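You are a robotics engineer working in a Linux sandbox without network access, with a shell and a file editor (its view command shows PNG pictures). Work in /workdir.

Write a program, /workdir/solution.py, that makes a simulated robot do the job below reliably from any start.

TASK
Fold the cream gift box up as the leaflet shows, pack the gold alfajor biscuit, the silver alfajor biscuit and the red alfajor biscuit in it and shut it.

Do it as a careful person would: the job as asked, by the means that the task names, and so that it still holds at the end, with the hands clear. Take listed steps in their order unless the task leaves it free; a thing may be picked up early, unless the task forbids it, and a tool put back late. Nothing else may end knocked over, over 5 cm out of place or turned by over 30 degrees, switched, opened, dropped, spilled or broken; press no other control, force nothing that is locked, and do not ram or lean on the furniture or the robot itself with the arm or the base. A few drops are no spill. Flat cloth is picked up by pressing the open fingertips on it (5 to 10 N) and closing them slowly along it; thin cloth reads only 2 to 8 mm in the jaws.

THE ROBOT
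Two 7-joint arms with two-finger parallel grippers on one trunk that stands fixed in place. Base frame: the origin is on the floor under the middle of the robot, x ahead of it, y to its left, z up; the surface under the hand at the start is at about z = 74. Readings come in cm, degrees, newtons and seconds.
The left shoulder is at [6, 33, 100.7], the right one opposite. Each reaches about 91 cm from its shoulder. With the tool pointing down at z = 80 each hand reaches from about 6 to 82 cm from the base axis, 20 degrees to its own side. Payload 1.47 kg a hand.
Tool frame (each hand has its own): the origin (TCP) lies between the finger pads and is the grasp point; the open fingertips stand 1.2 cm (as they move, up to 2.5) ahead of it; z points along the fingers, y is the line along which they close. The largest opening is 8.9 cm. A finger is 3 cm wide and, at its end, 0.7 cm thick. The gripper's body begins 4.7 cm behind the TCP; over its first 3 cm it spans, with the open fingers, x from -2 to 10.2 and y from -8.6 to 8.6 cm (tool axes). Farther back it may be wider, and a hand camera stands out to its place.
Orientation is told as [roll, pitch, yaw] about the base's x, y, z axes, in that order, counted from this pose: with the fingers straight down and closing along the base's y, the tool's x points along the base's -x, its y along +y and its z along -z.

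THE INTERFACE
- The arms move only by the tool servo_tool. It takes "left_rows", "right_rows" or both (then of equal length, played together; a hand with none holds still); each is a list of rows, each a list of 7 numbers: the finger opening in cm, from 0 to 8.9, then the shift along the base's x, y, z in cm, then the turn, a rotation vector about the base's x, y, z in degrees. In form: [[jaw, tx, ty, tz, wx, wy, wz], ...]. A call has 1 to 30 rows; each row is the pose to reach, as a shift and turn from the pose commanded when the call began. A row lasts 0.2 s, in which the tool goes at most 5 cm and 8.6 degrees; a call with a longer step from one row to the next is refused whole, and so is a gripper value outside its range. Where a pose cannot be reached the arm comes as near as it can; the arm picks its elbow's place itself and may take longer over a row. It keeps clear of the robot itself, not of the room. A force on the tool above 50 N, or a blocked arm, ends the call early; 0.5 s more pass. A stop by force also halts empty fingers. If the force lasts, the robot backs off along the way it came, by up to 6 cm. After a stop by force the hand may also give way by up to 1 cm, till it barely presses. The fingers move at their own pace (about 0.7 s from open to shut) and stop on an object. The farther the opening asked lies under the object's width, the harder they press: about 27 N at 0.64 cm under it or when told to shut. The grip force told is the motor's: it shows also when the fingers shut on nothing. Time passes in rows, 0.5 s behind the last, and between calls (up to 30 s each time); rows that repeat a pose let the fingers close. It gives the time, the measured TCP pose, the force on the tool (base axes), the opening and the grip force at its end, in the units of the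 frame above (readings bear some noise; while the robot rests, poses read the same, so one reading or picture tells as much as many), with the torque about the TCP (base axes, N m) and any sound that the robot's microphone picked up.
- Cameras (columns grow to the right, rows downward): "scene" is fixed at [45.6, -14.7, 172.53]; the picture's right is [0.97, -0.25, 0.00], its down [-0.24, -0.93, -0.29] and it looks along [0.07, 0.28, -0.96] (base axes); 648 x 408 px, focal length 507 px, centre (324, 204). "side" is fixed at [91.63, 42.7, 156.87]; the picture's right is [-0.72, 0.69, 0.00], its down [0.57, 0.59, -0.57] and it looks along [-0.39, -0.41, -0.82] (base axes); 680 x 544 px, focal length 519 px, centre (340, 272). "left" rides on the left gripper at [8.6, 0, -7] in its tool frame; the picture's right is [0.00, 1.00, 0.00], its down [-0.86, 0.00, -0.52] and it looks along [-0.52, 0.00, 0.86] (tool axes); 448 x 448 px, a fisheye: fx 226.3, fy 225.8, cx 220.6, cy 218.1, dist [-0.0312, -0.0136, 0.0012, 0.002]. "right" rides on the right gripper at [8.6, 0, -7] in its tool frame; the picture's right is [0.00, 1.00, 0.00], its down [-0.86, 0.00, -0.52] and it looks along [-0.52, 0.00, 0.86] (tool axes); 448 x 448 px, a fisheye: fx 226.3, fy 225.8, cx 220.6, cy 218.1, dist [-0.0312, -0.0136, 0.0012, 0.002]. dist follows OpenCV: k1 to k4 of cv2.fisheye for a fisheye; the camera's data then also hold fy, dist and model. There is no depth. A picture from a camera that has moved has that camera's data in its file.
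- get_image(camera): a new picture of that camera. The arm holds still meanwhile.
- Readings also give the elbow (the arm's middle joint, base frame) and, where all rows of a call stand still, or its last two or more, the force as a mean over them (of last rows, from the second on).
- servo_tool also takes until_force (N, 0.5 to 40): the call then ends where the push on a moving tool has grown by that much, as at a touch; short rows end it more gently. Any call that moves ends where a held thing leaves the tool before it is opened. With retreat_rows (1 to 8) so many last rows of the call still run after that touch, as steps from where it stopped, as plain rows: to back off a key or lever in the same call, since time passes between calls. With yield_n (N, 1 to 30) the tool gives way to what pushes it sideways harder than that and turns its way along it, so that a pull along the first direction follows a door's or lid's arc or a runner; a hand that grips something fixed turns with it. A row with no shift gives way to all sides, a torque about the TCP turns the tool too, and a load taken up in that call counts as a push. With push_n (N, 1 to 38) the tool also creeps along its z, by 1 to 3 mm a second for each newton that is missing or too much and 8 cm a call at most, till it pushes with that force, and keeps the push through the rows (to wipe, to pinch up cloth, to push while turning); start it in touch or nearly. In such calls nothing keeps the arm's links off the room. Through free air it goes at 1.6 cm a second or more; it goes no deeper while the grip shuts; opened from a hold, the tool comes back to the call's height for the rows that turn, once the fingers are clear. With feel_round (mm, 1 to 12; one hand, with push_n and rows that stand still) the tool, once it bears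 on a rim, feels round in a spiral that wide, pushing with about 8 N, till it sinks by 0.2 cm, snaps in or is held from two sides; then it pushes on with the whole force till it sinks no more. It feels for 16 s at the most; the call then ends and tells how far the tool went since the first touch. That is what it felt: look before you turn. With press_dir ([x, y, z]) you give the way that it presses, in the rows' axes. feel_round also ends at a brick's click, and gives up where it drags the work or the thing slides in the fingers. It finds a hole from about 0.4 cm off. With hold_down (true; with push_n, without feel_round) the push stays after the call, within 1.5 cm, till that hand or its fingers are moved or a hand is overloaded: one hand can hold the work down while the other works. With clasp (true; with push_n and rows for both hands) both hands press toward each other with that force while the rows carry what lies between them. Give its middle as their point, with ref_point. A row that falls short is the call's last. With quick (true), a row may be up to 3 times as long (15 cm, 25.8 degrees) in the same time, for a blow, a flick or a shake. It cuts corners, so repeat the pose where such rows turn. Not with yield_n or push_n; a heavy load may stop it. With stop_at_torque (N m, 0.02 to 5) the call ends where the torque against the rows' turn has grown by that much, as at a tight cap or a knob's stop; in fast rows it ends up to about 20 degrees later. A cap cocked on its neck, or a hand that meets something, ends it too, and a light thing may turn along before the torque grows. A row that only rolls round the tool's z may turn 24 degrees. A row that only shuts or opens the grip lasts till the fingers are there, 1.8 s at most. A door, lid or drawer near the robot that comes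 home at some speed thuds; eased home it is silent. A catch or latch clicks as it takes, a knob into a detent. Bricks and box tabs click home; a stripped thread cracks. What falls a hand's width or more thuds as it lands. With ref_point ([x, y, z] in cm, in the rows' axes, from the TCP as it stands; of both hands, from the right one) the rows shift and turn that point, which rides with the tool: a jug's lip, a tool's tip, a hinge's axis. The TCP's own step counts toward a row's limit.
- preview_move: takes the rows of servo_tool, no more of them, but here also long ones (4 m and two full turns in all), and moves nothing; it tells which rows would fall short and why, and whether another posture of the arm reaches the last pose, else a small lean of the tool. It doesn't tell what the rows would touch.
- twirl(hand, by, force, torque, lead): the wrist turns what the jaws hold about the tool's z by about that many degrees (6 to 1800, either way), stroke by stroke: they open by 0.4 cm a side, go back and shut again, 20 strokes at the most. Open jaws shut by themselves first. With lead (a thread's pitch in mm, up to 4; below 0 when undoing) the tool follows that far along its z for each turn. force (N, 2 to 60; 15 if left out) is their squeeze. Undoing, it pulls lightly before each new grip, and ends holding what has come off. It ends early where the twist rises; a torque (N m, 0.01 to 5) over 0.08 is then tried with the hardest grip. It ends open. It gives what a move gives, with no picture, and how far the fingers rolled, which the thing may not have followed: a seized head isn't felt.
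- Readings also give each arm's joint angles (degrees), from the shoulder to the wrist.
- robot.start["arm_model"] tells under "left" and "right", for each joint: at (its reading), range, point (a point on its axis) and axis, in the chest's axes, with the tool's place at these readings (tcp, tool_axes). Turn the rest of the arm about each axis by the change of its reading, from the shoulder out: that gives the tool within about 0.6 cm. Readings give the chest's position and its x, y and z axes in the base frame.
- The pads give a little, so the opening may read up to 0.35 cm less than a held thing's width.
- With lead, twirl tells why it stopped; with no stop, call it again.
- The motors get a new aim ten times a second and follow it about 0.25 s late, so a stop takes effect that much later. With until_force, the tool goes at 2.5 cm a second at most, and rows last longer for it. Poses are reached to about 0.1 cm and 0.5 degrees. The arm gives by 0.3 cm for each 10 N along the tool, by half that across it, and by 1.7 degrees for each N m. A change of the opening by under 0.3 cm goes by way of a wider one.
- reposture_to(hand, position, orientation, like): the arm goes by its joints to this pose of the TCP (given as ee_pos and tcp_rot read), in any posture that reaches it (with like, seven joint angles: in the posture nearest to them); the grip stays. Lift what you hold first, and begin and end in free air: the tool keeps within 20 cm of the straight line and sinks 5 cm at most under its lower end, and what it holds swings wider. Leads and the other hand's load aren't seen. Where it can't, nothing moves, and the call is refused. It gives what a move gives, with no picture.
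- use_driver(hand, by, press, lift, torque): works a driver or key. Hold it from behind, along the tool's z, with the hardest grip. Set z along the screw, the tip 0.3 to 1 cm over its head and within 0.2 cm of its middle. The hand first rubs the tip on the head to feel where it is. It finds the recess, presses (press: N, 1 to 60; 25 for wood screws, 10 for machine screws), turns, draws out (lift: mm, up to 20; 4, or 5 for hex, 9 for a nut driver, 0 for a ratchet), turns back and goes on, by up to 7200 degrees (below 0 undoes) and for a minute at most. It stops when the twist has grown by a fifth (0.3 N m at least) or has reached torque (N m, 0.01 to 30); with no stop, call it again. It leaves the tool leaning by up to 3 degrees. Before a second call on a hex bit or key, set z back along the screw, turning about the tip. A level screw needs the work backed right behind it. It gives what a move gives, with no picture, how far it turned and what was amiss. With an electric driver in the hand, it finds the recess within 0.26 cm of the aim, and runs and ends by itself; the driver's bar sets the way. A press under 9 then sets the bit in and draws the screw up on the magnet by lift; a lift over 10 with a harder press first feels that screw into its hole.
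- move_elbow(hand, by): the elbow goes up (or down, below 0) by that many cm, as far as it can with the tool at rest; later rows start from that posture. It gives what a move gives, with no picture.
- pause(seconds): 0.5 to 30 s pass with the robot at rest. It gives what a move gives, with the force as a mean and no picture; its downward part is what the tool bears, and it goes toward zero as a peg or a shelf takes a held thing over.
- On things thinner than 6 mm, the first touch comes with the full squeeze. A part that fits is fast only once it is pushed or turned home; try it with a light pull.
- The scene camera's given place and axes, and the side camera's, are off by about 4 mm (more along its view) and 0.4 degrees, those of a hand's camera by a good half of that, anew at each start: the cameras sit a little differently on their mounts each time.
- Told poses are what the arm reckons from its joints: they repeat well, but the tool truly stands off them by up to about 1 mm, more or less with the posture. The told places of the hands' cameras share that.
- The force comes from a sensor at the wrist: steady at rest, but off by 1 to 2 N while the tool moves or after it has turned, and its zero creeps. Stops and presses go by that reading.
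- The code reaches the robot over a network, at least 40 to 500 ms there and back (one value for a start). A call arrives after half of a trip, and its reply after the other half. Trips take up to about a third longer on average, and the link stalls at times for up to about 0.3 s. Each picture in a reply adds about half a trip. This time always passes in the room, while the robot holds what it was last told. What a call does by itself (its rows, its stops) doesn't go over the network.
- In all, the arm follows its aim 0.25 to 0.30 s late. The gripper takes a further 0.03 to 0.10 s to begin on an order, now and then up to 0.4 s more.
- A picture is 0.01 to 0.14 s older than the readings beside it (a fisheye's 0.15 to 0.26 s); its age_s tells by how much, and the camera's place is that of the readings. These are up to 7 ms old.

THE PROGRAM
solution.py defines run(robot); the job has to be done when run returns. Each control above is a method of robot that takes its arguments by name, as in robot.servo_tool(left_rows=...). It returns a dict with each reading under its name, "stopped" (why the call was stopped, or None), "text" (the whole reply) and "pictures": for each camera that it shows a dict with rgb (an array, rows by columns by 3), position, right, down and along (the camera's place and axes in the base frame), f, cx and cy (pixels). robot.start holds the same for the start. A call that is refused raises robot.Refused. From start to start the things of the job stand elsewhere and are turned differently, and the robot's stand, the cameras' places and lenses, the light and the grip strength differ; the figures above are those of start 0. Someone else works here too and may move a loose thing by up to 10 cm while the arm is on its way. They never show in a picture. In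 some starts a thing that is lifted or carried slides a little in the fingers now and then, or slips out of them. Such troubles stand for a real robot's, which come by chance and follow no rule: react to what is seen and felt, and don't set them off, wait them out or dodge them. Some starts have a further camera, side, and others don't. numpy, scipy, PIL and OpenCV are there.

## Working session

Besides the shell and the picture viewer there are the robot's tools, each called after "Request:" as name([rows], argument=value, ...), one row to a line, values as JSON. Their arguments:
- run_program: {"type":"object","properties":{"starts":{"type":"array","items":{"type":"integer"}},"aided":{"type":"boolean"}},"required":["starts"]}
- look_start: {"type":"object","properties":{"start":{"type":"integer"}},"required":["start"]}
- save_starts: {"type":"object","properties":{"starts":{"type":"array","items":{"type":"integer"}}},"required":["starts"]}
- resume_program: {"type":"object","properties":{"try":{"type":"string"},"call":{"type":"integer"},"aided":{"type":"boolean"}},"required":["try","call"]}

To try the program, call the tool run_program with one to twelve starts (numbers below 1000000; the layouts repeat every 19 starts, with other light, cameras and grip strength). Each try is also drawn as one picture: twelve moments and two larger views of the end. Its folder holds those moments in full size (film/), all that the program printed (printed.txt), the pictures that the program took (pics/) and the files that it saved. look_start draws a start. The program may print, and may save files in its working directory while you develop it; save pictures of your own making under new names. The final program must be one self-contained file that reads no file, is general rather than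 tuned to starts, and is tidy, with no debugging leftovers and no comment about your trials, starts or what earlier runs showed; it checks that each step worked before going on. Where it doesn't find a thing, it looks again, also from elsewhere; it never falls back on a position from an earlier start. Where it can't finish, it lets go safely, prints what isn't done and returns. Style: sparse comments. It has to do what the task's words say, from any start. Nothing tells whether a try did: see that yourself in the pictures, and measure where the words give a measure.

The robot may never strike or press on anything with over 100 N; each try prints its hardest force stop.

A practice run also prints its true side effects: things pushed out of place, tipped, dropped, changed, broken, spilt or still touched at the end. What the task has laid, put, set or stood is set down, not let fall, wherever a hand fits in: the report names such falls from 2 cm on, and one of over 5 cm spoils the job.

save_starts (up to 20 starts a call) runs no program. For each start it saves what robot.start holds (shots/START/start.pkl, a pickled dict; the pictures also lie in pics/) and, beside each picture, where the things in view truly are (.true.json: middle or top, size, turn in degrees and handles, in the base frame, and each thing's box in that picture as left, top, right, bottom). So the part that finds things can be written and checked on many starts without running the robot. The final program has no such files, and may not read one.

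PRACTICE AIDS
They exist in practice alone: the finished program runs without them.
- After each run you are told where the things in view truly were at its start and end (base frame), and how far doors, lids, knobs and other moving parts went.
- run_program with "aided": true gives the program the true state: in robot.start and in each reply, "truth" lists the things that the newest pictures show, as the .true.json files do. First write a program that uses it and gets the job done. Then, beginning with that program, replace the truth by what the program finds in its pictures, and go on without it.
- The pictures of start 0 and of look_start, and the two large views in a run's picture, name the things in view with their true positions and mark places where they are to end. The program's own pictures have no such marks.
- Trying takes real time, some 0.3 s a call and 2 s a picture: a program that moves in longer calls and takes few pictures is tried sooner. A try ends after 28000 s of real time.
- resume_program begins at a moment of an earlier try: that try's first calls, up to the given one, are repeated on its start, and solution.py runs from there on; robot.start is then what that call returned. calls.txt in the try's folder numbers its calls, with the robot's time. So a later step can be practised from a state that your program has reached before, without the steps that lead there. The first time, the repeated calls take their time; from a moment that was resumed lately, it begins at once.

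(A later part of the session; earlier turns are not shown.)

```bash
cd /workdir && sed -n 900,1330p solution.py
```

```text
        for along in (0, -5.5, 5.5):
            arms.travel({hand: crease.pose(-0.55, 5.6, 0).moved(crease.along * along)}, 7)
            arms.bear_down(hand, 25, 4.6)
            arms.wait(3)
            if arms.clicks >= 2:
                return

    def firm_front(self):
        """Presses the front wall home once more, since the tray has been lifted by it."""
        crease = self.crease("front wall")
        self.approach({h: crease.pose(-0.55, 5.6, 0) if h == crease.hand else parked(h) for h in HANDS}, 15)
        self.seat_tabs(crease)

    def raise_back(self):
        """Folds the back wall by tipping the stiff tray up; the lid stays on the table for its own folds."""
        arms, crease = self.arms, self.crease("base")
        hand = crease.hand

        def pinch(a, jaw, z=2.3):
            pose = crease.pose(*chain((10.95, a), off=-z), -a, jaw)
            return pose.swung(pose.tip, turn(pose.rot[:, 1], 12))  # a lean toward the robot saves reach

        def finger(a, gap=0.0):
            return crease.pose(*chain((11.45, a)) - 1.5 * heading(max(a, 60))[:2] + vec(gap, 0), 30, 0, -FINGER)

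        self.hold(crease, -2.3, 20, pinch(0, 4, 7), 48)
        arms.go({hand: pinch(0, 4)}, 2)
        if not 0.75 < arms.grip(hand, 0.5) < 1.5:
            raise Failed("the front wall is not between the fingers")
        arms.go({hand: [pinch(a, 0.5) for a in np.linspace(0, 42, 10)]}, 1.2)
        arms.wait(3)
        arms.go({hand: [pinch(a, 0.5) for a in np.linspace(42, 18, 5)] + [pinch(18, 4)] * 2 + [pinch(18, 4, 6)]}, 1.5)
        arms.travel({hand: finger(10, 3)}, 9)
        arms.go({hand: [finger(a) for a in np.linspace(10, 90, 12)]}, 1.2)
        arms.wait(5)
        arms.go({hand: [finger(a) for a in np.linspace(90, 45, 6)] + [finger(45, 3)]}, 1.5)

    def carry(self, middle, angle, tipped):
        """Slides the box by its left side to a new place and turn, and rocks it until the tray is tipped so far."""
        arms, box, hand = self.arms, self.eyes.box, "left"
        hinge, across = box.point(BACK, 0, CARD / 2), heading(box["angle"] + 90)
        tip = hinge + turn(across, box["tipped"]) @ (box.point(box["tipped"] / 40, SIDE, 2.45) - hinge)
        pinch = Pose.at_tip(tip, turn(across, 0.4 * box["tipped"]) @ turn(UP, 180 + box["angle"]), 0)
        self.approach({hand: pinch.with_jaw(4).drawn_back(5), "right": parked("right")}, 15)
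        arms.go({hand: pinch.with_jaw(4)}, 2)
        if not 0.1 < arms.grip(hand, 0) < 0.7:
            raise Failed("the box's side is not between the fingers")
        shift = (middle + heading(angle) * (BACK - MIDDLE) - hinge) * (1, 1, 0)
        by, rock = wrap(angle - box["angle"]), tipped - box["tipped"]
        arms.go({hand: [pinch.swung(hinge, turn(UP, by * t) @ turn(across, rock * t)).moved(shift * t)
                        for t in np.linspace(0, 1, 20)]}, 1.5)
        arms.grip(hand, 2.5)
        arms.go({hand: arms.aim[hand].drawn_back(5)}, 2)
        self.eyes.box = box.placed(middle, angle).changed(("tipped", "back wall"), (tipped, box["back wall"] - rock))

    def shut(self):
        """Tucks the flap in. It is creased no further than needed, for its spring against the wall holds the lid."""
        arms, crease = self.arms, self.crease("back wall")
        rear, front = crease.hand, OTHER[crease.hand]

        def behind(wall, lid, gap=0.0):
            touch = chain((4.3, wall), (np.interp(lid, [10, 50], [8.7, 6]), lid), off=0.15 + gap)
            return crease.pose(*touch, np.interp(wall, [40, 60], [50, 30]), 0, -FINGER)

        def on_wall(u, z):
            return crease.pose(u, z, -55, 0, -FINGER)

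        def on_lid(lid, gap=0.0):
            return chain((4.3, 90), (8, lid), off=0.15 + gap)

        def on_flap(lid, flap):
            return chain((4.3, 90), (10.3, lid), (2.3, flap))

        def tuck(point):
            return crease.pose(*point, -35, 3, -1.5)

        self.approach({front: on_wall(-10.7, 5.4), rear: behind(35, 0).moved(crease.out * 3)}, 17)
        arms.bear_down(front, 14, 5.1)
        arms.go({rear: [behind(wall, 0) for wall in range(35, 91, 5)]}, 1.2)
        arms.go({rear: [behind(90, lid) for lid in range(0, 51, 5)]}, 0.8)
        arms.wait(4)
        arms.go({front: [on_wall(-10.7, 5.4), on_wall(-16, 6), tuck((-17, 12)), tuck(on_flap(50, 25))]}, 1.5)
        arms.tare(front)
        arms.go({front: [tuck(on_flap(*folds)) for folds in ((50, 40), (50, 55), (52, 70))]}, 0.4)
        stop = crease.pose(0.15, 3.8, 25, 0, -FINGER)
        arms.go({rear: [behind(90, 50, 1), stop.moved(crease.out * 2 + UP * 3), stop.moved(crease.out * 1.5), stop]}, 1)
        arms.go({front: tuck(on_flap(57, 85))}, 0.4)
        for flap in (110, 116, 122):
            path = [crease.span(on_flap(lid, flap), on_lid(lid, 0.15)) for lid in (60, 65, 70, 75)]
            arms.go({front: path[0]}, 0.4)
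            arms.settle({front: path[0], rear: stop})
            arms.go({front: [p.moved(arms.aim[front].pos - path[0].pos) for p in path]}, 0.4)
            if arms.force(front)[2] < 7:
                break
        else:
            raise Failed("the flap does not go in")
        arms.go({front: [crease.span(vec(u, 5.4), on_lid(77)) for u in (-11, -12.8)], rear: stop}, 0.2)
        arms.go({front: [crease.span(on_lid(lid) - (5, 1.5), on_lid(lid)) for lid in (84, 91)]}, 0.2)
        arms.wait(7)
        arms.go({front: arms.aim[front].at_height(9), rear: stop.moved(crease.out * 3)}, 0.5)

    def slide_blank(self, middle):
        """Slides the flat blank under a fingertip of each hand, and turns it as far toward square as they can."""
        arms, box, table = self.arms, self.eyes.box, self.eyes.table
        start, needed = box.middle, wrap(-box["angle"])
        spots = [box.point(*p)
                 for p in mirrored([(-12.7, 7), (-8, 12.2), (0, 12.5), (7.6, 12.3), (16.2, 11.4), (21.8, 6)])]
        options = []
        for by in np.clip(needed, -75, 75) * vec(1, 0.7, 0.4, 0):
            for pair in itertools.permutations(spots, 2):
                way = np.array([pair] + [(pair - start) @ turn(UP, by * t).T + middle for t in (0, 0.5, 1)])
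                skew = max(abs(wrap(bearing(left - right) - 90)) for left, right in way)
                stretch = np.linalg.norm(way - [shoulder(h) for h in HANDS], axis=-1).max()
                apart = np.linalg.norm(pair[0] - pair[1])
                if (skew < 56 and stretch < 69 and apart > 22 and table.at(table.inset, way).min() > 2.5
                        and table.at(table.room, way + vec(9, 0, 0)).min() > 3):
                    options.append((abs(by) + apart - 0.3 * skew, by, pair))
        if not options:
            raise Failed("the blank is out of reach")
        _, by, pair = max(options, key=lambda option: option[0])
        self.approach({h: Pose.at_tip(p + UP * 1.5, turn(UP, 180 - by / 2), 0) for h, p in zip(HANDS, pair)}, 8)
        for h in HANDS:
            arms.bear_down(h, 10, CARD)
        arms.go({h: arms.aim[h].moved(middle - start) for h in HANDS}, 0.5)
        for _ in range(3):
            for h in HANDS:
                arms.press(h, -UP, 10, 1)
            arms.go({h: [arms.aim[h].swung(middle, turn(UP, by * i / 15)) for i in range(1, 6)] for h in HANDS}, 0.5)
        arms.go({h: arms.aim[h].at_height(2) for h in HANDS}, 1)
        self.eyes.box = box.placed(middle, box["angle"] + by)


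class Packer:
    """Moves the biscuits, always low over the table."""

    def __init__(self, arms, eyes):
        self.arms, self.eyes = arms, eyes

    def others(self, colour):
        return np.array([p for c, p in self.eyes.biscuits.items() if c != colour])

    def clearance(self, pose, colour, walls):
        """The least gap round a hand that comes straight down to the pose."""
        half = pose.jaw / 2
        fingers = [(x, s * (half + r), z, r)
                   for x in (-1.2, 0, 1.2) for s in (1, -1) for z, r in ((0.3, 0.35), (3.5, 0.5))]
        balls = vec(*fingers, (0, half + 2.5, 7, 2), (0, -half - 2.5, 7, 2), (0, 0, 13, 5), (-9.5, 0, 9.5, 3))
        centres, radii, table = pose.tip + balls[:, :3] @ pose.rot.T, balls[:, 3], self.eyes.table
        to_others = np.linalg.norm((centres[:, None] - self.others(colour))[..., :2], axis=-1).min(1) - RADIUS
        gaps = [table.at(table.room, centres) - radii, (to_others - radii)[:len(fingers)]]
        if len(walls):
            apart = centres[:, None] - walls
            apart[..., 2] = np.maximum(apart[..., 2], 0)
            gaps.append(np.linalg.norm(apart, axis=-1).min(1) - radii)
        return min(gap.min() for gap in gaps)

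    def plan(self, colour, goal):
        """The hand and its pose at the biscuit that leave the most room there and at the goal.

        The fingertips stay level with each other, below the biscuit's widest part, however the hand leans.
        """
        place = self.eyes.biscuits[colour]
        hand = "left" if place[1] + goal[1] > 0 else "right"
        walls = np.vstack([rim[1] for rim in self.eyes.box.rims()])
        walls = walls[walls[:, 2] > TABLE + 1]
        options = []
        for twist, lean, jaw in itertools.product(range(-105, 106, 15), range(0, 51, 10), (8.0, 7.0, 6.3)):
            yaw = wrap(self.eyes.box["angle"], 15) + twist * SIGN[hand]
            stretch = max(np.linalg.norm(p - heading(yaw) * 24 * sin(lean) - shoulder(hand)) for p in (place, goal))
            if stretch > 68 or abs(twist) * lean > 1500:
                continue
            rot = turn(heading(yaw - 90), lean) @ turn(UP, 180 + yaw)
            offset = heading(yaw) * min(0.9, lean / 35) + UP * (0.22 + 1.4 * sin(lean))
            take, put = (Pose.at_tip(p + offset, rot, 5.2) for p in (place, goal))
            gap = min(self.clearance(take.with_jaw(jaw), colour, walls), jaw / 2 - RADIUS)
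            gap += min(self.clearance(put.with_jaw(6.2), colour, walls), 1)
            merit = gap + 0.01 * jaw - 0.02 * lean - 0.001 * abs(twist) - 0.1 * (twist < 0)
            options.append((merit, take.with_jaw(jaw)))
        if not options:
            raise GaveUp("the %s biscuit is out of reach" % colour)
        return hand, max(options, key=lambda option: option[0])[1]

    def sight(self, hand, colour, near):
        """Looks for the biscuit below the hand, and farther afield if need be; True if it lies near that place."""
        arms, eyes, pose = self.arms, self.eyes, self.arms.aim[hand]
        arms.rest()
        views = [eyes.view(hand)]
        place = eyes.find_biscuit(colour, views, near)
        if place is None:  # the foil may glare
            arms.travel({hand: pose.above(16).moved(vec(-6, 0, 0))}, 16)
            arms.rest()
            views.append(eyes.view(hand))
            place = eyes.find_biscuit(colour, views, near)
            arms.travel({hand: pose}, 16)
        if place is None:
            eyes.hunt(colour, views)
        return place is not None and np.linalg.norm(place - near) < 1.5

    def fetch(self, colour, goal, route):
        """One attempt to take the biscuit and set it down at the goal; route gives the way from where it lies."""
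        arms, before = self.arms, self.eyes.biscuits[colour]
        hand, take = self.plan(colour, goal)
        arms.take_posture()
        arms.travel({hand: take.moved(UP * 7), OTHER[hand]: parked(OTHER[hand])}, 16)
        if not self.sight(hand, colour, before):
            return False
        if self.eyes.box.holds(goal):
            self.eyes.check_box()
        place = self.eyes.biscuits[colour]
        take = take.moved(place - before)
        arms.go({hand: take.moved(UP * 5)})
        if not arms.move({hand: take}, 0.5, until_force=6):
            arms.grip(hand, HOLD)
            held = take.with_jaw(HOLD)
            if arms.move({hand: [held.moved(p - place) for p in route(place)]}, 2, stop_on_loss=True) != "lost":
                down = arms.aim[hand].at_height(held.tip[2] + goal[2] - 2 * TABLE - 0.05)
                arms.move({hand: down}, 0.3, until_force=4)
            arms.grip(hand, 6.2)
        arms.go({hand: arms.aim[hand].at_height(7.7)}, 2)
        return self.sight(hand, colour, goal)

    def put_aside(self, colour, cost):
        """Moves a biscuit to the free spot of the table for which the map cost is lowest."""
        table = self.eyes.table
        for _ in range(7):
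            place = self.eyes.biscuits[colour]
            stretch = np.linalg.norm(table.points - shoulder("left" if place[1] > 0 else "right"), axis=-1)
            apart = np.linalg.norm(table.points[:, :, None] - self.others(colour), axis=-1).min(-1)
            lack = sum(np.maximum(0, short) for short in (8 - table.inset, 14 - table.room, 11 - apart, stretch - 62,
                                                          38 - stretch, 10 - table.points[..., 1] * np.sign(place[1])))
            total = cost + 5 * lack + 0.2 * np.linalg.norm(table.points - place, axis=-1)
            goal = vec(*table.points.reshape(-1, 3)[total.argmin(), :2], TABLE)

            def route(start):
                line = np.linspace(start, goal, 30)[:, None]
                lift = 2.5 if np.linalg.norm(line - self.others(colour), axis=-1).min() < 8 else 1.2
                return [start + UP * lift] * 2 + [goal + UP * lift]

            if self.fetch(colour, goal, route):
                return
        raise GaveUp("the %s biscuit could not be moved" % colour)

    def put_in(self, colour, slots):
        """Lifts a biscuit just over the box's nearer side and sets it down in its slot."""
        eyes, box, (x, y) = self.eyes, self.eyes.box, slots[colour]
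        ahead, aside = box.local(eyes.biscuits[colour])
        if not box.holds(eyes.biscuits[colour]) and (abs(ahead) > 12 or abs(aside) < 12.5):
            self.put_aside(colour, np.linalg.norm(eyes.table.points - box.point(0, 21 * np.sign(aside)), axis=-1))

        def route(start):
            if box.holds(start):
                return [start + UP * 2.8] * 2 + [box.point(x, y, 2.8)]
            s = np.sign(box.local(start)[1])
            over = [box.point(x, u * s, z) for u, z in ((16, 2.5), (14.5, 4.9), (13.5, 4.9), (6.3, 4.9), (6, 4.9))]
            return [start + UP * 2.5] * 2 + over + [box.point(x, y, 2.8)]

        self.fetch(colour, box.point(x, y, CARD), route)


class Job:
    def __init__(self, robot):
        self.arms = Arms(robot)
        self.eyes = Eyes(self.arms)
        self.folder, self.packer = Folder(self.arms, self.eyes), Packer(self.arms, self.eyes)
        self.middle, self.packed = None, False

    def steps(self):
        return [("finding the things", self.find_things), ("laying the blank square", self.lay_square),
                ("folding the sides up", self.sides), ("turning the ears in", self.ears),
                ("folding and locking the front wall", self.front_wall), ("folding the back wall", self.back_wall),
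                ("folding the lid's flap and wings", self.flap_and_wings), ("packing the biscuits", self.pack),
                ("shutting the lid", self.shut)]

    def until(self, done, action, *shapes, tries=4, **view):
        """Acts, then looks at the box, until done(box); shapes hold the angles that the action may leave."""
        trouble = "it does not stay as it should"
        for _ in range(tries):
            try:
                action()
            except Failed as why:
                trouble = why
                self.arms.let_go()
            if done(self.eyes.look(*shapes, **view)):
                return
        raise GaveUp(trouble)

    def make_room(self):
        """Takes biscuits out of the way of the blank as it slides and turns."""
        eyes = self.eyes
        slid = [eyes.box.placed(p, eyes.box["angle"]) for p in np.linspace(eyes.box.middle, self.middle, 8)]
        gap = np.min([eyes.table.distance_to(b) for b in slid]
                     + [np.linalg.norm(eyes.table.points - self.middle, axis=-1) - 21.5], 0) - RADIUS
        eyes.find_biscuits(eyes.views)
        near = [c for c in COLOURS if eyes.table.at(gap, eyes.biscuits[c])[0] < 2.5 and not self.packed]
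        for colour in near:
            self.packer.put_aside(colour, 5 * np.maximum(0, 7 - gap))
        if near:
            eyes.look()

    def bring(self, angle, on_back=False, shift=(0, 0)):
        """Gets the box to the working place, turned to the angle, standing on its base or lying on its back wall."""
        middle, fold = self.middle + vec(*shift, 0), self.eyes.box["back wall"] + self.eyes.box["tipped"]

        def there(box):
            return (abs(wrap(box["angle"] - angle)) < 7 and np.linalg.norm(box.middle - middle) < 2.5
                    and abs(box["tipped"] - fold * on_back) < 15)

        def move():
            self.make_room()
            if self.eyes.box["left side"] < 50:
                self.folder.slide_blank(middle)
            else:
                self.folder.carry(middle, angle, fold * on_back)

        if not there(self.eyes.box):
            self.until(there, move, *({"tipped": a, "back wall": fold - a} for a in (0, fold) if fold > 15), tries=8)

    def fold(self, done, action, *shapes, place=(0,), **view):
        def attempt():
            self.make_room()
            self.bring(*place)
            action()

        self.until(done, attempt, *shapes, **view)

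    def find_things(self):
        self.arms.take_posture()
        self.eyes.survey()
        table = self.eyes.table
        spots = grid((table.edge + 9, -6), (table.edge + 25, 7), 0.5, 0).reshape(-1, 3)
        cost = (abs(spots[:, 0] - max(54, table.edge + 12)) + 0.7 * abs(spots[:, 1] - 1)
                + 10 * np.maximum(0, 24 - table.at(table.room, spots)))
        self.middle = spots[cost.argmin()]

    def lay_square(self):
        self.eyes.look()
        self.bring(0)
        self.eyes.calibrate()

    def sides(self):
        for panel in ("left side", "right side"):
            self.fold(lambda box: box[panel] > 68, lambda: self.folder.fold_up(panel, 4.35, 140, -10), {panel: 82})

    def ears(self):
        for side in ("right", "left"):
            panels = {end: "%s %s ear" % (side, end) for end in ("front", "back")}
            self.fold(lambda box: min(box[p] for p in panels.values()) > 55,
                      lambda: self.folder.ears(side, [e for e, p in panels.items() if self.eyes.box[p] <= 55]),
                      {side + " side": 80, **dict.fromkeys(panels.values(), 86)})

    def front_wall(self):
        def roll():
            crease, bend = self.folder.crease("front wall"), self.eyes.box["wall top"] + self.eyes.box["inner wall"]
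            if bend < 35:
                crease = self.folder.raise_front()
            else:
                self.folder.hold(crease, -8.3, 20, crease.pose(4, 12, 20), 46)
            if self.eyes.box["front wall"] < 82:
                self.arms.clicks = 0
                self.folder.roll_in(crease, sprung=bend > 63)
            else:
                self.arms.travel({crease.hand: crease.pose(-0.7, 1.2, 0, 4)}, 8)
            self.folder.squeeze_wall(crease)
            self.folder.seat_tabs(crease)

        square = dict.fromkeys(("front wall", "wall top", "inner wall", "left side", "right side"), 90)
        self.fold(lambda box: box["front wall"] > 82 and self.arms.clicks >= 2, roll,
                  square, {"front wall": 45, "wall top": 50, "inner wall": 25}, place=(90,), tries=6)
        self.eyes.box.update({**square, "left front ear": 90, "right front ear": 90})
        self.eyes.box, _ = refine(self.eyes.box, self.eyes.views, PLACE)

    def back_wall(self):
        self.fold(lambda box: box["tipped"] + box["back wall"] > 30, self.folder.raise_back,
                  {"tipped": 44, "back wall": 0}, {"tipped": 0, "back wall": 44}, place=(90,))

    def flap_and_wings(self):
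        self.fold(lambda box: box["flap"] > 38, lambda: self.folder.fold_up("flap", 3.45, 100, -7, 32, 14),
                  {"flap": 54}, place=(90, True))
        nearer = min(0, max(52, self.eyes.table.edge + 4) - self.middle[0])
        for side in HANDS:
            peaks = itertools.count(152, 6)
            self.fold(lambda box: box[side + " wing"] > 88, lambda: self.folder.wing(side, next(peaks)),
                      {side + " wing": 95}, place=(0, True, (nearer, 0)))
        self.fold(lambda box: box["tipped"] < 15, self.folder.firm_front, {"tipped": 0})

    def pack(self):
        eyes = self.eyes
        y = 5.8 if eyes.biscuits["silver"][1] > eyes.biscuits["red"][1] else -5.8
        slots = {"gold": vec(0.3, 0), "silver": vec(0.3, y), "red": vec(0.3, -y)}

        def astray():
            """The biscuits that are outside, or in the way of the flap, a wing or another biscuit."""
            eyes.find_biscuits(eyes.views)
            at = {c: eyes.box.local(eyes.biscuits[c]) for c in COLOURS}
            clear = {c: p for c, p in at.items() if -0.9 < p[0] < 3 and abs(p[1]) < 6.6}
            taken = {**slots, **clear}
            gap = {c: min(np.linalg.norm(at[c] - p) for other, p in taken.items() if other != c) for c in COLOURS}
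            return [c for c in COLOURS if c not in clear or gap[c] < 5.2 and np.linalg.norm(at[c] - slots[c]) > 0.7]

        self.until(lambda box: not astray(), lambda: self.packer.put_in(astray()[0], slots), tries=14)
        self.packed = True

    def shut(self):
        def closed(box):
            return box["back wall"] > 68 and box["back wall"] + box["lid"] > 170

        self.fold(closed, self.folder.shut, {"back wall": 88, "lid": 92, "flap": 88}, {"back wall": 60, "lid": 45},
                  place=(90, False, (0, 6 - self.middle[1])), offset=(0, 27, 20))
        self.arms.let_go()


def run(robot):
    job = Job(robot)
    steps = job.steps()
    for i, (name, step) in enumerate(steps):
        try:
            step()
        except (Failed, GaveUp, robot.Refused) as why:
            job.arms.let_go()
            print("Stopped while %s: %s. Not done: %s." % (name, why, ", ".join(n for n, _ in steps[i:])))
            return
    print("The box is folded, packed and shut.")
```

```bash
cd /workdir && ls runs/065_start1021 runs/065_start1021/film | head -50; grep -n "b \(gold\|silver\|red\)" runs/065_start1021/log.txt | tail -20; tail -15 runs/065_start1021/log.txt
```

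```text
runs/065_start1021:
calls.txt
film
film.png
fit013.pkl
fit017.pkl
fit046.pkl
fit072.pkl
fit080.pkl
fit108.pkl
fit136.pkl
fit162.pkl
fit188.pkl
fit209.pkl
fit266.pkl
fit293.pkl
fit322.pkl
fit343.pkl
fit376.pkl
fit410.pkl
fit431.pkl
fit450.pkl
fit472.pkl
fit510.pkl
fit548.pkl
fit569.pkl
fit602.pkl
joints.txt
log.txt
paths.pkl
pics
printed.txt
solution.py
state1.pkl
state2.pkl
state3.pkl
state4.pkl
state5.pkl
state6.pkl
state7.pkl
state8.pkl

runs/065_start1021/film:
00_0s.png
01_33s.png
02_71s.png
03_104s.png
04_158s.png
05_224s.png
06_313s.png
353:  b silver [50.96 -4.35] [0.16 0.15]
356:  b gold [51.03  0.58] [-0.07 -0.52]
357:  b silver [50.81 -4.29] [0.01 0.21]
358:  b red [75.39 28.58] [ 0.19 -0.02]
359:  b gold [51.04  0.59] [-0.06 -0.51]
360:  b silver [50.8 -4.3] [-0.   0.2]
361:  b red [75.38 28.56] [ 0.18 -0.04]
363:  b red [75.15 28.69] [-0.05  0.09]
371:  b red [50.99 22.07] [-0.01  0.07]
373:  b red [51.   21.95] [ 0.   -0.05]
381:  b red [50.89  6.84] [-0.11 -0.06]
384:  b gold [51.    0.57] [-0.1  -0.53]
385:  b silver [50.8  -4.35] [-0.    0.15]
386:  b red [50.97  6.89] [-0.03 -0.01]
388:  b gold [51.03  0.55] [-0.07 -0.55]
389:  b silver [50.81 -4.3 ] [0.01 0.2 ]
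390:  b red [50.98  6.87] [-0.02 -0.03]
391:  b gold [51.03  0.55] [-0.07 -0.55]
392:  b silver [50.8  -4.33] [-0.    0.17]
393:  b red [50.96  6.89] [-0.04 -0.01]
590 919s shut R(55.1 -1.9 9.30 w3.0) Fr(2 -1 2) box[55.0, 1.7, 74.1] 90/0 LFE=90 L=57 LF=76
591 920s shut Fl(0 2 -0) R(55.1 -1.1 8.16 w3.0) Fr(0 -3 2) BW=89 L=60 LF=95
592 921s settle L(55.1 8.0 3.45 w0.0) Fl(0 3 -2) R(55.1 -1.0 8.02 w3.1) Fr(2 -3 2) LF=97
593 922s settle L(55.2 8.0 3.46 w0.0) Fl(-0 4 -2) R(55.1 -1.0 8.00 w3.1) Fr(2 -3 2) BW=90 LF=98
594 924s shut Fl(-0 3 -1) R(55.1 -1.6 5.91 w3.0) Fr(1 -3 4) box[55.0, 1.7, 74.1] 89/0 BW=91 L=72 LF=100
595 927s shut L(55.1 8.0 3.49 w0.0) R(55.1 -3.1 5.96 w5.2) Fr(0 -0 1) box[54.9, 1.0, 74.1] 89/0 BW=86 LBE=89 L=80 LF=92 RBE=89
596 930s shut R(55.1 -3.3 3.75 w5.2) Fr(2 -0 2) box[54.9, 1.1, 74.1] 89/0 BW=87 L=93 LF=86 RLW=92
597 937s shut Fr(1 -0 1)
598 940s shut L(55.1 11.0 3.45 w0.0) R(55.1 -3.4 9.01 w5.1) Fr(1 -0 0)
599 943s pair L(48.9 23.4 13.95 w0.0) R(48.9 -11.8 13.90 w0.0) Fr(2 2 0) LLW=92 LS=90
== 602 fit q0.97 err(0.08 -0.15 0.1) x=55.0 y=1.0 angle=89.1 back wall=83.0/87 lid=96.2/93 flap=88.8/86
603 946s let_go L(48.9 23.3 13.87 w1.5) R(48.9 -11.7 13.86 w1.5) Fr(2 1 0)
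604 948s let_go L(47.6 28.0 19.48 w1.5) R(47.6 -16.4 19.52 w1.5) Fr(2 1 0)
605 950s let_go L(47.0 29.0 22.48 w0.0) R(47.0 -29.0 22.58 w0.0) RBE=89
The box is folded, packed and shut.
```

```bash
cd /workdir && cp solution.py exp/solution_final1.py && rm -rf exp/src_final1 && cp -r src exp/src_final1 && python3 -c "import ast;ast.parse(open('solution.py').read())" && grep -n "truth\|open(\|pickle\|imwrite" solution.py
```

```text
(no output)
```

Request:
run_program(starts=[3002,3003,3004,3005,3006,3007,3008,3009,3010,3011,3012,3013])

```text
start 3002: the program ran to its end; ended at 1115 s after 607 calls; force stops 0; side effects: none; picture: runs/066_start3002/film.png
truly, at the start (base frame, cm): cream gift box middle [57.4, 5.3, 74.1], turned -94.0 degrees; alfajor biscuit middle [76.2, 24.5, 74.9], turned 19.0 degrees; cream gift box inside top [57.5, 5.3, 74.3], turned -94.0 degrees; alfajor biscuit middle [53.8, -16.1, 74.9], turned -102.0 degrees; alfajor biscuit middle [45.9, 28.4, 74.9], turned 66.0 degrees; cream gift box right front ear middle [48.4, -6.3, 74.1], turned to -0.0 degrees (shut 90.0, open 0.0); cream gift box left front ear middle [50.3, 18.2, 74.1], turned to -0.0 degrees (shut 90.0, open 0.0); cream gift box inner wall middle [44.7, 6.3, 74.1], turned to -0.0 degrees (shut 90.0, open 0.0); cream gift box wall top middle [47.1, 6.1, 74.1], turned to -0.0 degrees (shut 90.0, open 0.0); cream gift box front wall middle [49.6, 5.9, 74.1], turned to -0.0 degrees (shut 90.0, open 0.0); cream gift box right side middle [56.4, -7.0, 74.1], turned to 0.0 degrees (shut 90.0, open 0.0); cream gift box left side middle [58.3, 17.6, 74.1], turned to 0.0 degrees (shut 90.0, open 0.0); cream gift box right back ear middle [64.1, -7.5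, 74.1], turned to 0.0 degrees (shut 90.0, open 0.0); cream gift box left back ear middle [66.1, 17.0, 74.1], turned to 0.0 degrees (shut 90.0, open 0.0); cream gift box back wall middle [65.2, 4.7, 74.1], turned to -0.0 degrees (shut 90.0, open 0.0)
truly, at the end (base frame, cm): cream gift box middle [54.2, 1.1, 74.1], turned 0.0 degrees; alfajor biscuit middle [54.3, 1.8, 75.2], turned 109.0 degrees; cream gift box inside top [54.2, 1.2, 74.3], turned 0.0 degrees; alfajor biscuit middle [59.9, 0.7, 75.2], turned -16.0 degrees; alfajor biscuit middle [48.1, 1.5, 75.2], turned 155.0 degrees; cream gift box left back ear middle [46.5, 6.5, 76.3], turned to 89.3 degrees (shut 90.0, open 0.0); cream gift box back wall middle [54.2, 6.8, 76.3], turned to 87.1 degrees (shut 90.0, open 0.0); cream gift box wall top middle [54.1, -4.3, 78.5], turned to 89.3 degrees (shut 90.0, open 0.0); cream gift box left front ear middle [46.7, -4.2, 76.3], turned to 89.5 degrees (shut 90.0, open 0.0); cream gift box front wall middle [54.1, -4.6, 76.3], turned to 89.3 degrees (shut 90.0, open 0.0); cream gift box inner wall middle [54.1, -3.9, 76.4], turned to 89.7 degrees (shut 90.0, open 0.0); cream gift box lid flap middle [54.1, -3.4, 76.7], turned to 86.2 degrees (shut 90.0, open 0.0); cream gift box lid middle [54.2, 1.8, 78.4], turned to 93.2 degrees (shut 90.0, open 0.0); cream gift box left lid wing middle [44.6, 1.6, 76.9], turned to 93.6 degrees (shut 90.0, open 0.0); cream gift box right back ear middle [62.0, 6.4, 76.3], turned to 89.3 degrees (shut 90.0, open 0.0); cream gift box left side middle [44.0, 1.2, 76.3], turned to 89.4 degrees (shut 90.0, open 0.0)
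truly, parts that move: cream gift box right front ear turns from 90 (shut) to 0 (open) degrees: -0 at the start, -8.5 to 145.3 on the way, 89.5 at the end; cream gift box left front ear turns from 90 (shut) to 0 (open) degrees: -0 at the start, -9.1 to 147.9 on the way, 89.5 at the end; cream gift box inner wall turns from 90 (shut) to 0 (open) degrees: -0 at the start, -1.8 to 110.2 on the way, 89.7 at the end; cream gift box wall top turns from 90 (shut) to 0 (open) degrees: -0 at the start, -0.5 to 98.4 on the way, 89.3 at the end; cream gift box front wall turns from 90 (shut) to 0 (open) degrees: -0 at the start, -0 to 90.8 on the way, 89.3 at the end; cream gift box right side turns from 90 (shut) to 0 (open) degrees: 0 at the start, -0.1 to 138.5 on the way, 89.1 at the end; cream gift box left side turns from 90 (shut) to 0 (open) degrees: 0 at the start, 0 to 138.7 on the way, 89.4 at the end; cream gift box right back ear turns from 90 (shut) to 0 (open) degrees: 0 at the start, -8.5 to 146.6 on the way, 89.3 at the end
The box is folded, packed and shut.

start 3003: the program ran to its end; ended at 953 s after 602 calls; force stops 0; side effects: none; picture: runs/066_start3003/film.png
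truly, at the start (base frame, cm): cream gift box middle [54.9, 6.3, 74.1], turned -85.0 degrees; alfajor biscuit middle [46.9, 32.6, 74.9], turned 12.0 degrees; cream gift box inside top [55.1, 6.3, 74.3], turned -85.0 degrees; alfajor biscuit middle [65.0, -20.3, 74.9], turned 164.0 degrees; alfajor biscuit middle [77.6, 38.7, 74.9], turned -9.0 degrees; cream gift box left front ear middle [45.9, 17.9, 74.1], turned to -0.0 degrees (shut 90.0, open 0.0); cream gift box left side middle [53.9, 18.6, 74.1], turned to 0.0 degrees (shut 90.0, open 0.0); cream gift box right front ear middle [48.0, -6.6, 74.1], turned to -0.0 degrees (shut 90.0, open 0.0); cream gift box inner wall middle [42.2, 5.2, 74.1], turned to -0.0 degrees (shut 90.0, open 0.0); cream gift box wall top middle [44.7, 5.4, 74.1], turned to -0.0 degrees (shut 90.0, open 0.0); cream gift box front wall middle [47.1, 5.6, 74.1], turned to -0.0 degrees (shut 90.0, open 0.0); cream gift box left back ear middle [61.6, 19.2, 74.1], turned to 0.0 degrees (shut 90.0, open 0.0); cream gift box right side middle [56.0, -6.0, 74.1], turned to 0.0 degrees (shut 90.0, open 0.0); cream gift box left lid wing middle [69.3, 18.8, 74.1], turned to 0.0 degrees (shut 90.0, open 0.0); cream gift box right back ear middle [63.7, -5.3, 74.1], turned to 0.0 degrees (shut 90.0, open 0.0); cream gift box back wall middle [62.7, 7.0, 74.1], turned to -0.0 degrees (shut 90.0, open 0.0)
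truly, at the end (base frame, cm): cream gift box middle [54.1, 1.0, 74.1], turned -1.0 degrees; alfajor biscuit middle [54.0, 1.6, 75.2], turned 99.0 degrees; cream gift box inside top [54.1, 1.1, 74.3], turned -1.0 degrees; alfajor biscuit middle [59.6, 0.9, 75.2], turned -107.0 degrees; alfajor biscuit middle [48.3, 1.5, 75.2], turned 80.0 degrees; cream gift box left back ear middle [46.5, 6.4, 76.3], turned to 89.3 degrees (shut 90.0, open 0.0); cream gift box back wall middle [54.2, 6.7, 76.3], turned to 87.0 degrees (shut 90.0, open 0.0); cream gift box wall top middle [54.0, -4.4, 78.5], turned to 89.2 degrees (shut 90.0, open 0.0); cream gift box left front ear middle [46.6, -4.2, 76.3], turned to 89.5 degrees (shut 90.0, open 0.0); cream gift box front wall middle [54.0, -4.7, 76.3], turned to 89.3 degrees (shut 90.0, open 0.0); cream gift box inner wall middle [54.0, -4.0, 76.4], turned to 89.9 degrees (shut 90.0, open 0.0); cream gift box lid flap middle [54.0, -3.5, 76.7], turned to 86.5 degrees (shut 90.0, open 0.0); cream gift box lid middle [54.1, 1.7, 78.5], turned to 92.9 degrees (shut 90.0, open 0.0); cream gift box left lid wing middle [44.5, 1.6, 76.9], turned to 92.8 degrees (shut 90.0, open 0.0); cream gift box right back ear middle [61.9, 6.2, 76.3], turned to 89.3 degrees (shut 90.0, open 0.0); cream gift box left side middle [43.9, 1.1, 76.3], turned to 89.7 degrees (shut 90.0, open 0.0)
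truly, parts that move: cream gift box left front ear turns from 90 (shut) to 0 (open) degrees: -0 at the start, -8 to 147.4 on the way, 89.5 at the end; cream gift box left side turns from 90 (shut) to 0 (open) degrees: 0 at the start, 0 to 138.2 on the way, 89.7 at the end; cream gift box right front ear turns from 90 (shut) to 0 (open) degrees: -0 at the start, -8.6 to 147.7 on the way, 89.5 at the end; cream gift box inner wall turns from 90 (shut) to 0 (open) degrees: -0 at the start, -1.7 to 110.2 on the way, 89.9 at the end; cream gift box wall top turns from 90 (shut) to 0 (open) degrees: -0 at the start, -0.5 to 99.1 on the way, 89.2 at the end; cream gift box front wall turns from 90 (shut) to 0 (open) degrees: -0 at the start, -0 to 91.2 on the way, 89.3 at the end; cream gift box left back ear turns from 90 (shut) to 0 (open) degrees: 0 at the start, -8 to 146.3 on the way, 89.3 at the end; cream gift box right side turns from 90 (shut) to 0 (open) degrees: 0 at the start, -0.1 to 138.5 on the way, 89.1 at the end
The box is folded, packed and shut.

start 3004: the program crashed; ended at 979 s after 562 calls; force stops 0; side effects: none; picture: runs/066_start3004/film.png
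truly, at the start (base frame, cm): cream gift box middle [55.1, 0.8, 74.1], turned -102.0 degrees; alfajor biscuit middle [49.2, 35.3, 74.9], turned 56.0 degrees; cream gift box inside top [55.3, 0.8, 74.3], turned -102.0 degrees; alfajor biscuit middle [62.1, -23.8, 74.9], turned -60.0 degrees; alfajor biscuit middle [61.8, 33.6, 74.9], turned 86.0 degrees; cream gift box left front ear middle [49.8, 14.5, 74.1], turned to -0.0 degrees (shut 90.0, open 0.0); cream gift box right front ear middle [44.7, -9.5, 74.1], turned to -0.0 degrees (shut 90.0, open 0.0); cream gift box left side middle [57.7, 12.9, 74.1], turned to 0.0 degrees (shut 90.0, open 0.0); cream gift box right side middle [52.5, -11.2, 74.1], turned to 0.0 degrees (shut 90.0, open 0.0); cream gift box inner wall middle [42.6, 3.5, 74.1], turned to -0.0 degrees (shut 90.0, open 0.0); cream gift box wall top middle [45.0, 3.0, 74.1], turned to -0.0 degrees (shut 90.0, open 0.0); cream gift box front wall middle [47.4, 2.5, 74.1], turned to -0.0 degrees (shut 90.0, open 0.0); cream gift box left back ear middle [65.3, 11.2, 74.1], turned to 0.0 degrees (shut 90.0, open 0.0); cream gift box right back ear middle [60.1, -12.8, 74.1], turned to 0.0 degrees (shut 90.0, open 0.0); cream gift box back wall middle [62.8, -0.8, 74.1], turned to -0.0 degrees (shut 90.0, open 0.0); cream gift box left lid wing middle [72.5, 8.6, 74.1], turned to 0.0 degrees (shut 90.0, open 0.0)
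truly, at the end (base frame, cm): cream gift box middle [49.5, 1.1, 74.1], turned -90.0 degrees; alfajor biscuit middle [50.2, 0.9, 75.2], turned 61.0 degrees; cream gift box inside top [49.7, 1.1, 74.3], turned -90.0 degrees; alfajor biscuit middle [49.8, -4.7, 75.2], turned -61.0 degrees; alfajor biscuit middle [49.8, 7.0, 75.2], turned 81.0 degrees; cream gift box left side middle [49.6, 11.2, 76.3], turned to 89.5 degrees (shut 90.0, open 0.0); cream gift box left lid wing middle [61.3, 10.6, 81.8], turned to 95.2 degrees (shut 90.0, open 0.0); cream gift box right lid wing middle [61.2, -8.6, 81.8], turned to 93.2 degrees (shut 90.0, open 0.0); cream gift box right side middle [49.5, -9.1, 76.3], turned to 89.1 degrees (shut 90.0, open 0.0); cream gift box left front ear middle [44.2, 8.6, 76.3], turned to 89.5 degrees (shut 90.0, open 0.0); cream gift box right front ear middle [44.1, -6.4, 76.3], turned to 89.5 degrees (shut 90.0, open 0.0); cream gift box wall top middle [44.2, 1.1, 78.5], turned to 89.5 degrees (shut 90.0, open 0.0); cream gift box left back ear middle [55.1, 8.8, 76.3], turned to 85.5 degrees (shut 90.0, open 0.0); cream gift box right back ear middle [55.0, -6.7, 76.3], turned to 85.0 degrees (shut 90.0, open 0.0); cream gift box inner wall middle [44.5, 1.1, 76.3], turned to 89.5 degrees (shut 90.0, open 0.0); cream gift box front wall middle [43.8, 1.1, 76.3], turned to 89.3 degrees (shut 90.0, open 0.0)
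truly, parts that move: cream gift box left front ear turns from 90 (shut) to 0 (open) degrees: -0 at the start, -9.8 to 145.7 on the way, 89.5 at the end; cream gift box right front ear turns from 90 (shut) to 0 (open) degrees: -0 at the start, -9.4 to 148.4 on the way, 89.5 at the end; cream gift box left side turns from 90 (shut) to 0 (open) degrees: 0 at the start, 0 to 139.1 on the way, 89.5 at the end; cream gift box right side turns from 90 (shut) to 0 (open) degrees: 0 at the start, 0 to 138.9 on the way, 89.1 at the end; cream gift box inner wall turns from 90 (shut) to 0 (open) degrees: -0 at the start, -1.5 to 110.4 on the way, 89.5 at the end; cream gift box wall top turns from 90 (shut) to 0 (open) degrees: -0 at the start, -0.4 to 98.4 on the way, 89.5 at the end; cream gift box front wall turns from 90 (shut) to 0 (open) degrees: -0 at the start, -0 to 90.9 on the way, 89.3 at the end; cream gift box left back ear turns from 90 (shut) to 0 (open) degrees: 0 at the start, -9.8 to 144.9 on the way, 85.5 at the end
Traceback (most recent call last):
  File "solution.py", line 1316, in run
    step()
    ~~~~^^
  File "solution.py", line 1299, in pack
    self.until(lambda box: not astray(), lambda: self.packer.put_in(astray()[0], slots), tries=14)
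    ~~~~~~~~~~^^^^^^^^^^^^^^^^^^^^^^^^^^^^^^^^^^^^^^^^^^^^^^^^^^^^^^^^^^^^^^^^^^^^^^^^^^^^^^^^^^^^
  File "solution.py", line 1178, in until
    action()
    ~~~~~~^^
  File "solution.py", line 1299, in <lambda>
    self.until(lambda box: not astray(), lambda: self.packer.put_in(astray()[0], slots), tries=14)
                                                                    ~~~~~~~~^^^
IndexError: list index out of range

start 3005: the program ran to its end; ended at 1016 s after 637 calls; force stops 0; side effects: none; picture: runs/066_start3005/film.png
truly, at the start (base frame, cm): cream gift box middle [58.7, -11.5, 74.1], turned -25.0 degrees; alfajor biscuit middle [71.8, 19.0, 74.9], turned 20.0 degrees; cream gift box inside top [58.8, -11.3, 74.3], turned -25.0 degrees; alfajor biscuit middle [63.0, -42.1, 74.9], turned 15.0 degrees; alfajor biscuit middle [63.6, 28.1, 74.9], turned 89.0 degrees; cream gift box lid flap middle [67.9, 8.5, 74.1], turned to 0.0 degrees (shut 90.0, open 0.0); cream gift box left lid wing middle [54.9, 7.2, 74.1], turned to 0.0 degrees (shut 90.0, open 0.0); cream gift box lid middle [65.0, 2.3, 74.1], turned to -0.0 degrees (shut 90.0, open 0.0); cream gift box left front ear middle [44.2, -13.6, 74.1], turned to -0.0 degrees (shut 90.0, open 0.0); cream gift box inner wall middle [53.4, -23.0, 74.1], turned to -0.0 degrees (shut 90.0, open 0.0); cream gift box wall top middle [54.4, -20.8, 74.1], turned to -0.0 degrees (shut 90.0, open 0.0); cream gift box front wall middle [55.5, -18.6, 74.1], turned to -0.0 degrees (shut 90.0, open 0.0); cream gift box left back ear middle [50.8, 0.7, 74.1], turned to 0.0 degrees (shut 90.0, open 0.0); cream gift box left side middle [47.5, -6.3, 74.1], turned to 0.0 degrees (shut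 90.0, open 0.0); cream gift box back wall middle [62.0, -4.3, 74.1], turned to -0.0 degrees (shut 90.0, open 0.0); cream gift box right lid wing middle [75.4, -2.2, 74.1], turned to 0.0 degrees (shut 90.0, open 0.0)
truly, at the end (base frame, cm): cream gift box middle [55.1, 0.9, 74.1], turned 0.0 degrees; alfajor biscuit middle [55.1, 1.7, 75.2], turned 135.0 degrees; cream gift box inside top [55.1, 1.1, 74.3], turned 0.0 degrees; alfajor biscuit middle [60.8, 0.9, 75.2], turned 104.0 degrees; alfajor biscuit middle [49.1, 1.5, 75.2], turned 179.0 degrees; cream gift box left back ear middle [47.4, 6.3, 76.3], turned to 89.3 degrees (shut 90.0, open 0.0); cream gift box back wall middle [55.1, 6.7, 76.3], turned to 87.1 degrees (shut 90.0, open 0.0); cream gift box wall top middle [55.1, -4.4, 78.5], turned to 89.5 degrees (shut 90.0, open 0.0); cream gift box left front ear middle [47.7, -4.4, 76.3], turned to 89.5 degrees (shut 90.0, open 0.0); cream gift box front wall middle [55.1, -4.8, 76.3], turned to 89.3 degrees (shut 90.0, open 0.0); cream gift box inner wall middle [55.1, -4.1, 76.3], turned to 89.6 degrees (shut 90.0, open 0.0); cream gift box lid flap middle [55.1, -3.6, 76.7], turned to 86.2 degrees (shut 90.0, open 0.0); cream gift box lid middle [55.1, 1.6, 78.4], turned to 93.2 degrees (shut 90.0, open 0.0); cream gift box left lid wing middle [45.5, 1.4, 76.9], turned to 93.3 degrees (shut 90.0, open 0.0); cream gift box right back ear middle [62.9, 6.2, 76.3], turned to 89.3 degrees (shut 90.0, open 0.0); cream gift box left side middle [45.0, 0.9, 76.3], turned to 89.6 degrees (shut 90.0, open 0.0)
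truly, parts that move: cream gift box lid flap turns from 90 (shut) to 0 (open) degrees: 0 at the start, 0 to 104.9 on the way, 86.2 at the end; cream gift box left lid wing turns from 90 (shut) to 0 (open) degrees: 0 at the start, -0.2 to 159.4 on the way, 93.3 at the end; cream gift box lid turns from 90 (shut) to 0 (open) degrees: -0 at the start, -0.2 to 93.2 on the way, 93.2 at the end; cream gift box left front ear turns from 90 (shut) to 0 (open) degrees: -0 at the start, -9 to 148.1 on the way, 89.5 at the end; cream gift box inner wall turns from 90 (shut) to 0 (open) degrees: -0 at the start, -2.2 to 107.8 on the way, 89.6 at the end; cream gift box wall top turns from 90 (shut) to 0 (open) degrees: -0 at the start, -0.5 to 97.5 on the way, 89.5 at the end; cream gift box front wall turns from 90 (shut) to 0 (open) degrees: -0 at the start, -0 to 91.6 on the way, 89.3 at the end; cream gift box left back ear turns from 90 (shut) to 0 (open) degrees: 0 at the start, -9 to 146.2 on the way, 89.3 at the end
The box is folded, packed and shut.

start 3006: the program ran to its end; ended at 995 s after 608 calls; force stops 0; side effects: none; picture: runs/066_start3006/film.png
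truly, at the start (base frame, cm): cream gift box middle [61.2, -2.4, 74.1], turned -96.0 degrees; alfajor biscuit middle [59.9, 29.3, 74.9], turned -15.0 degrees; cream gift box inside top [61.3, -2.5, 74.3], turned -96.0 degrees; alfajor biscuit middle [86.7, -22.9, 74.9], turned 103.0 degrees; alfajor biscuit middle [69.3, 19.3, 74.9], turned 0.0 degrees; cream gift box right front ear middle [51.8, -13.8, 74.1], turned to -0.0 degrees (shut 90.0, open 0.0); cream gift box left front ear middle [54.6, 10.7, 74.1], turned to -0.0 degrees (shut 90.0, open 0.0); cream gift box right side middle [59.8, -14.7, 74.1], turned to 0.0 degrees (shut 90.0, open 0.0); cream gift box inner wall middle [48.5, -1.0, 74.1], turned to -0.0 degrees (shut 90.0, open 0.0); cream gift box wall top middle [50.9, -1.3, 74.1], turned to -0.0 degrees (shut 90.0, open 0.0); cream gift box front wall middle [53.4, -1.6, 74.1], turned to -0.0 degrees (shut 90.0, open 0.0); cream gift box left side middle [62.6, 9.8, 74.1], turned to 0.0 degrees (shut 90.0, open 0.0); cream gift box right back ear middle [67.5, -15.5, 74.1], turned to 0.0 degrees (shut 90.0, open 0.0); cream gift box left back ear middle [70.3, 8.9, 74.1], turned to 0.0 degrees (shut 90.0, open 0.0); cream gift box back wall middle [69.0, -3.3, 74.1], turned to -0.0 degrees (shut 90.0, open 0.0)
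truly, at the end (base frame, cm): cream gift box middle [60.7, 0.7, 74.1], turned -1.0 degrees; alfajor biscuit middle [60.8, 1.5, 75.2], turned 76.0 degrees; cream gift box inside top [60.7, 0.9, 74.3], turned -1.0 degrees; alfajor biscuit middle [66.3, 0.7, 75.2], turned -169.0 degrees; alfajor biscuit middle [54.8, 1.4, 75.2], turned 89.0 degrees; cream gift box left back ear middle [53.0, 6.1, 76.3], turned to 89.3 degrees (shut 90.0, open 0.0); cream gift box left front ear middle [53.2, -4.6, 76.3], turned to 89.5 degrees (shut 90.0, open 0.0); cream gift box wall top middle [60.6, -4.7, 78.5], turned to 90.0 degrees (shut 90.0, open 0.0); cream gift box back wall middle [60.7, 6.5, 76.3], turned to 87.0 degrees (shut 90.0, open 0.0); cream gift box left lid wing middle [51.1, 1.3, 76.9], turned to 93.5 degrees (shut 90.0, open 0.0); cream gift box front wall middle [60.6, -5.0, 76.3], turned to 89.3 degrees (shut 90.0, open 0.0); cream gift box inner wall middle [60.6, -4.3, 76.3], turned to 89.1 degrees (shut 90.0, open 0.0); cream gift box lid flap middle [60.6, -3.8, 76.7], turned to 86.3 degrees (shut 90.0, open 0.0); cream gift box left side middle [50.5, 0.8, 76.3], turned to 89.6 degrees (shut 90.0, open 0.0); cream gift box lid middle [60.7, 1.4, 78.4], turned to 93.1 degrees (shut 90.0, open 0.0); cream gift box right back ear middle [68.5, 6.0, 76.3], turned to 89.3 degrees (shut 90.0, open 0.0)
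truly, parts that move: cream gift box right front ear turns from 90 (shut) to 0 (open) degrees: -0 at the start, -9.2 to 149.1 on the way, 89.5 at the end; cream gift box left front ear turns from 90 (shut) to 0 (open) degrees: -0 at the start, -9.6 to 148.1 on the way, 89.5 at the end; cream gift box right side turns from 90 (shut) to 0 (open) degrees: 0 at the start, 0 to 138.8 on the way, 89.2 at the end; cream gift box inner wall turns from 90 (shut) to 0 (open) degrees: -0 at the start, -1.3 to 107.4 on the way, 89.1 at the end; cream gift box wall top turns from 90 (shut) to 0 (open) degrees: -0 at the start, -0.7 to 98.2 on the way, 90 at the end; cream gift box front wall turns from 90 (shut) to 0 (open) degrees: -0 at the start, -0 to 90.9 on the way, 89.3 at the end; cream gift box left side turns from 90 (shut) to 0 (open) degrees: 0 at the start, -0.1 to 138.9 on the way, 89.6 at the end; cream gift box right back ear turns from 90 (shut) to 0 (open) degrees: 0 at the start, -9.2 to 146.7 on the way, 89.3 at the end
The box is folded, packed and shut.

start 3007: the program ran to its end; ended at 1072 s after 610 calls; force stops 0; side effects: none; picture: runs/066_start3007/film.png
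truly, at the start (base frame, cm): cream gift box middle [56.8, 8.8, 74.1], turned -57.0 degrees; alfajor biscuit middle [66.3, 39.1, 74.9], turned 179.0 degrees; cream gift box inside top [56.9, 8.9, 74.3], turned -57.0 degrees; alfajor biscuit middle [63.4, -11.6, 74.9], turned -172.0 degrees; alfajor biscuit middle [50.9, 41.0, 74.9], turned -53.0 degrees; cream gift box inner wall middle [46.1, 1.9, 74.1], turned to -0.0 degrees (shut 90.0, open 0.0); cream gift box wall top middle [48.1, 3.2, 74.1], turned to -0.0 degrees (shut 90.0, open 0.0); cream gift box front wall middle [50.2, 4.6, 74.1], turned to -0.0 degrees (shut 90.0, open 0.0); cream gift box left back ear middle [56.6, 23.4, 74.1], turned to 0.0 degrees (shut 90.0, open 0.0); cream gift box right front ear middle [56.7, -5.8, 74.1], turned to -0.0 degrees (shut 90.0, open 0.0); cream gift box left lid wing middle [63.6, 26.6, 74.1], turned to 0.0 degrees (shut 90.0, open 0.0); cream gift box left side middle [50.1, 19.2, 74.1], turned to 0.0 degrees (shut 90.0, open 0.0); cream gift box left front ear middle [43.4, 14.8, 74.1], turned to -0.0 degrees (shut 90.0, open 0.0); cream gift box right side middle [63.5, -1.5, 74.1], turned to 0.0 degrees (shut 90.0, open 0.0); cream gift box back wall middle [63.4, 13.1, 74.1], turned to -0.0 degrees (shut 90.0, open 0.0); cream gift box right back ear middle [70.0, 2.8, 74.1], turned to 0.0 degrees (shut 90.0, open 0.0)
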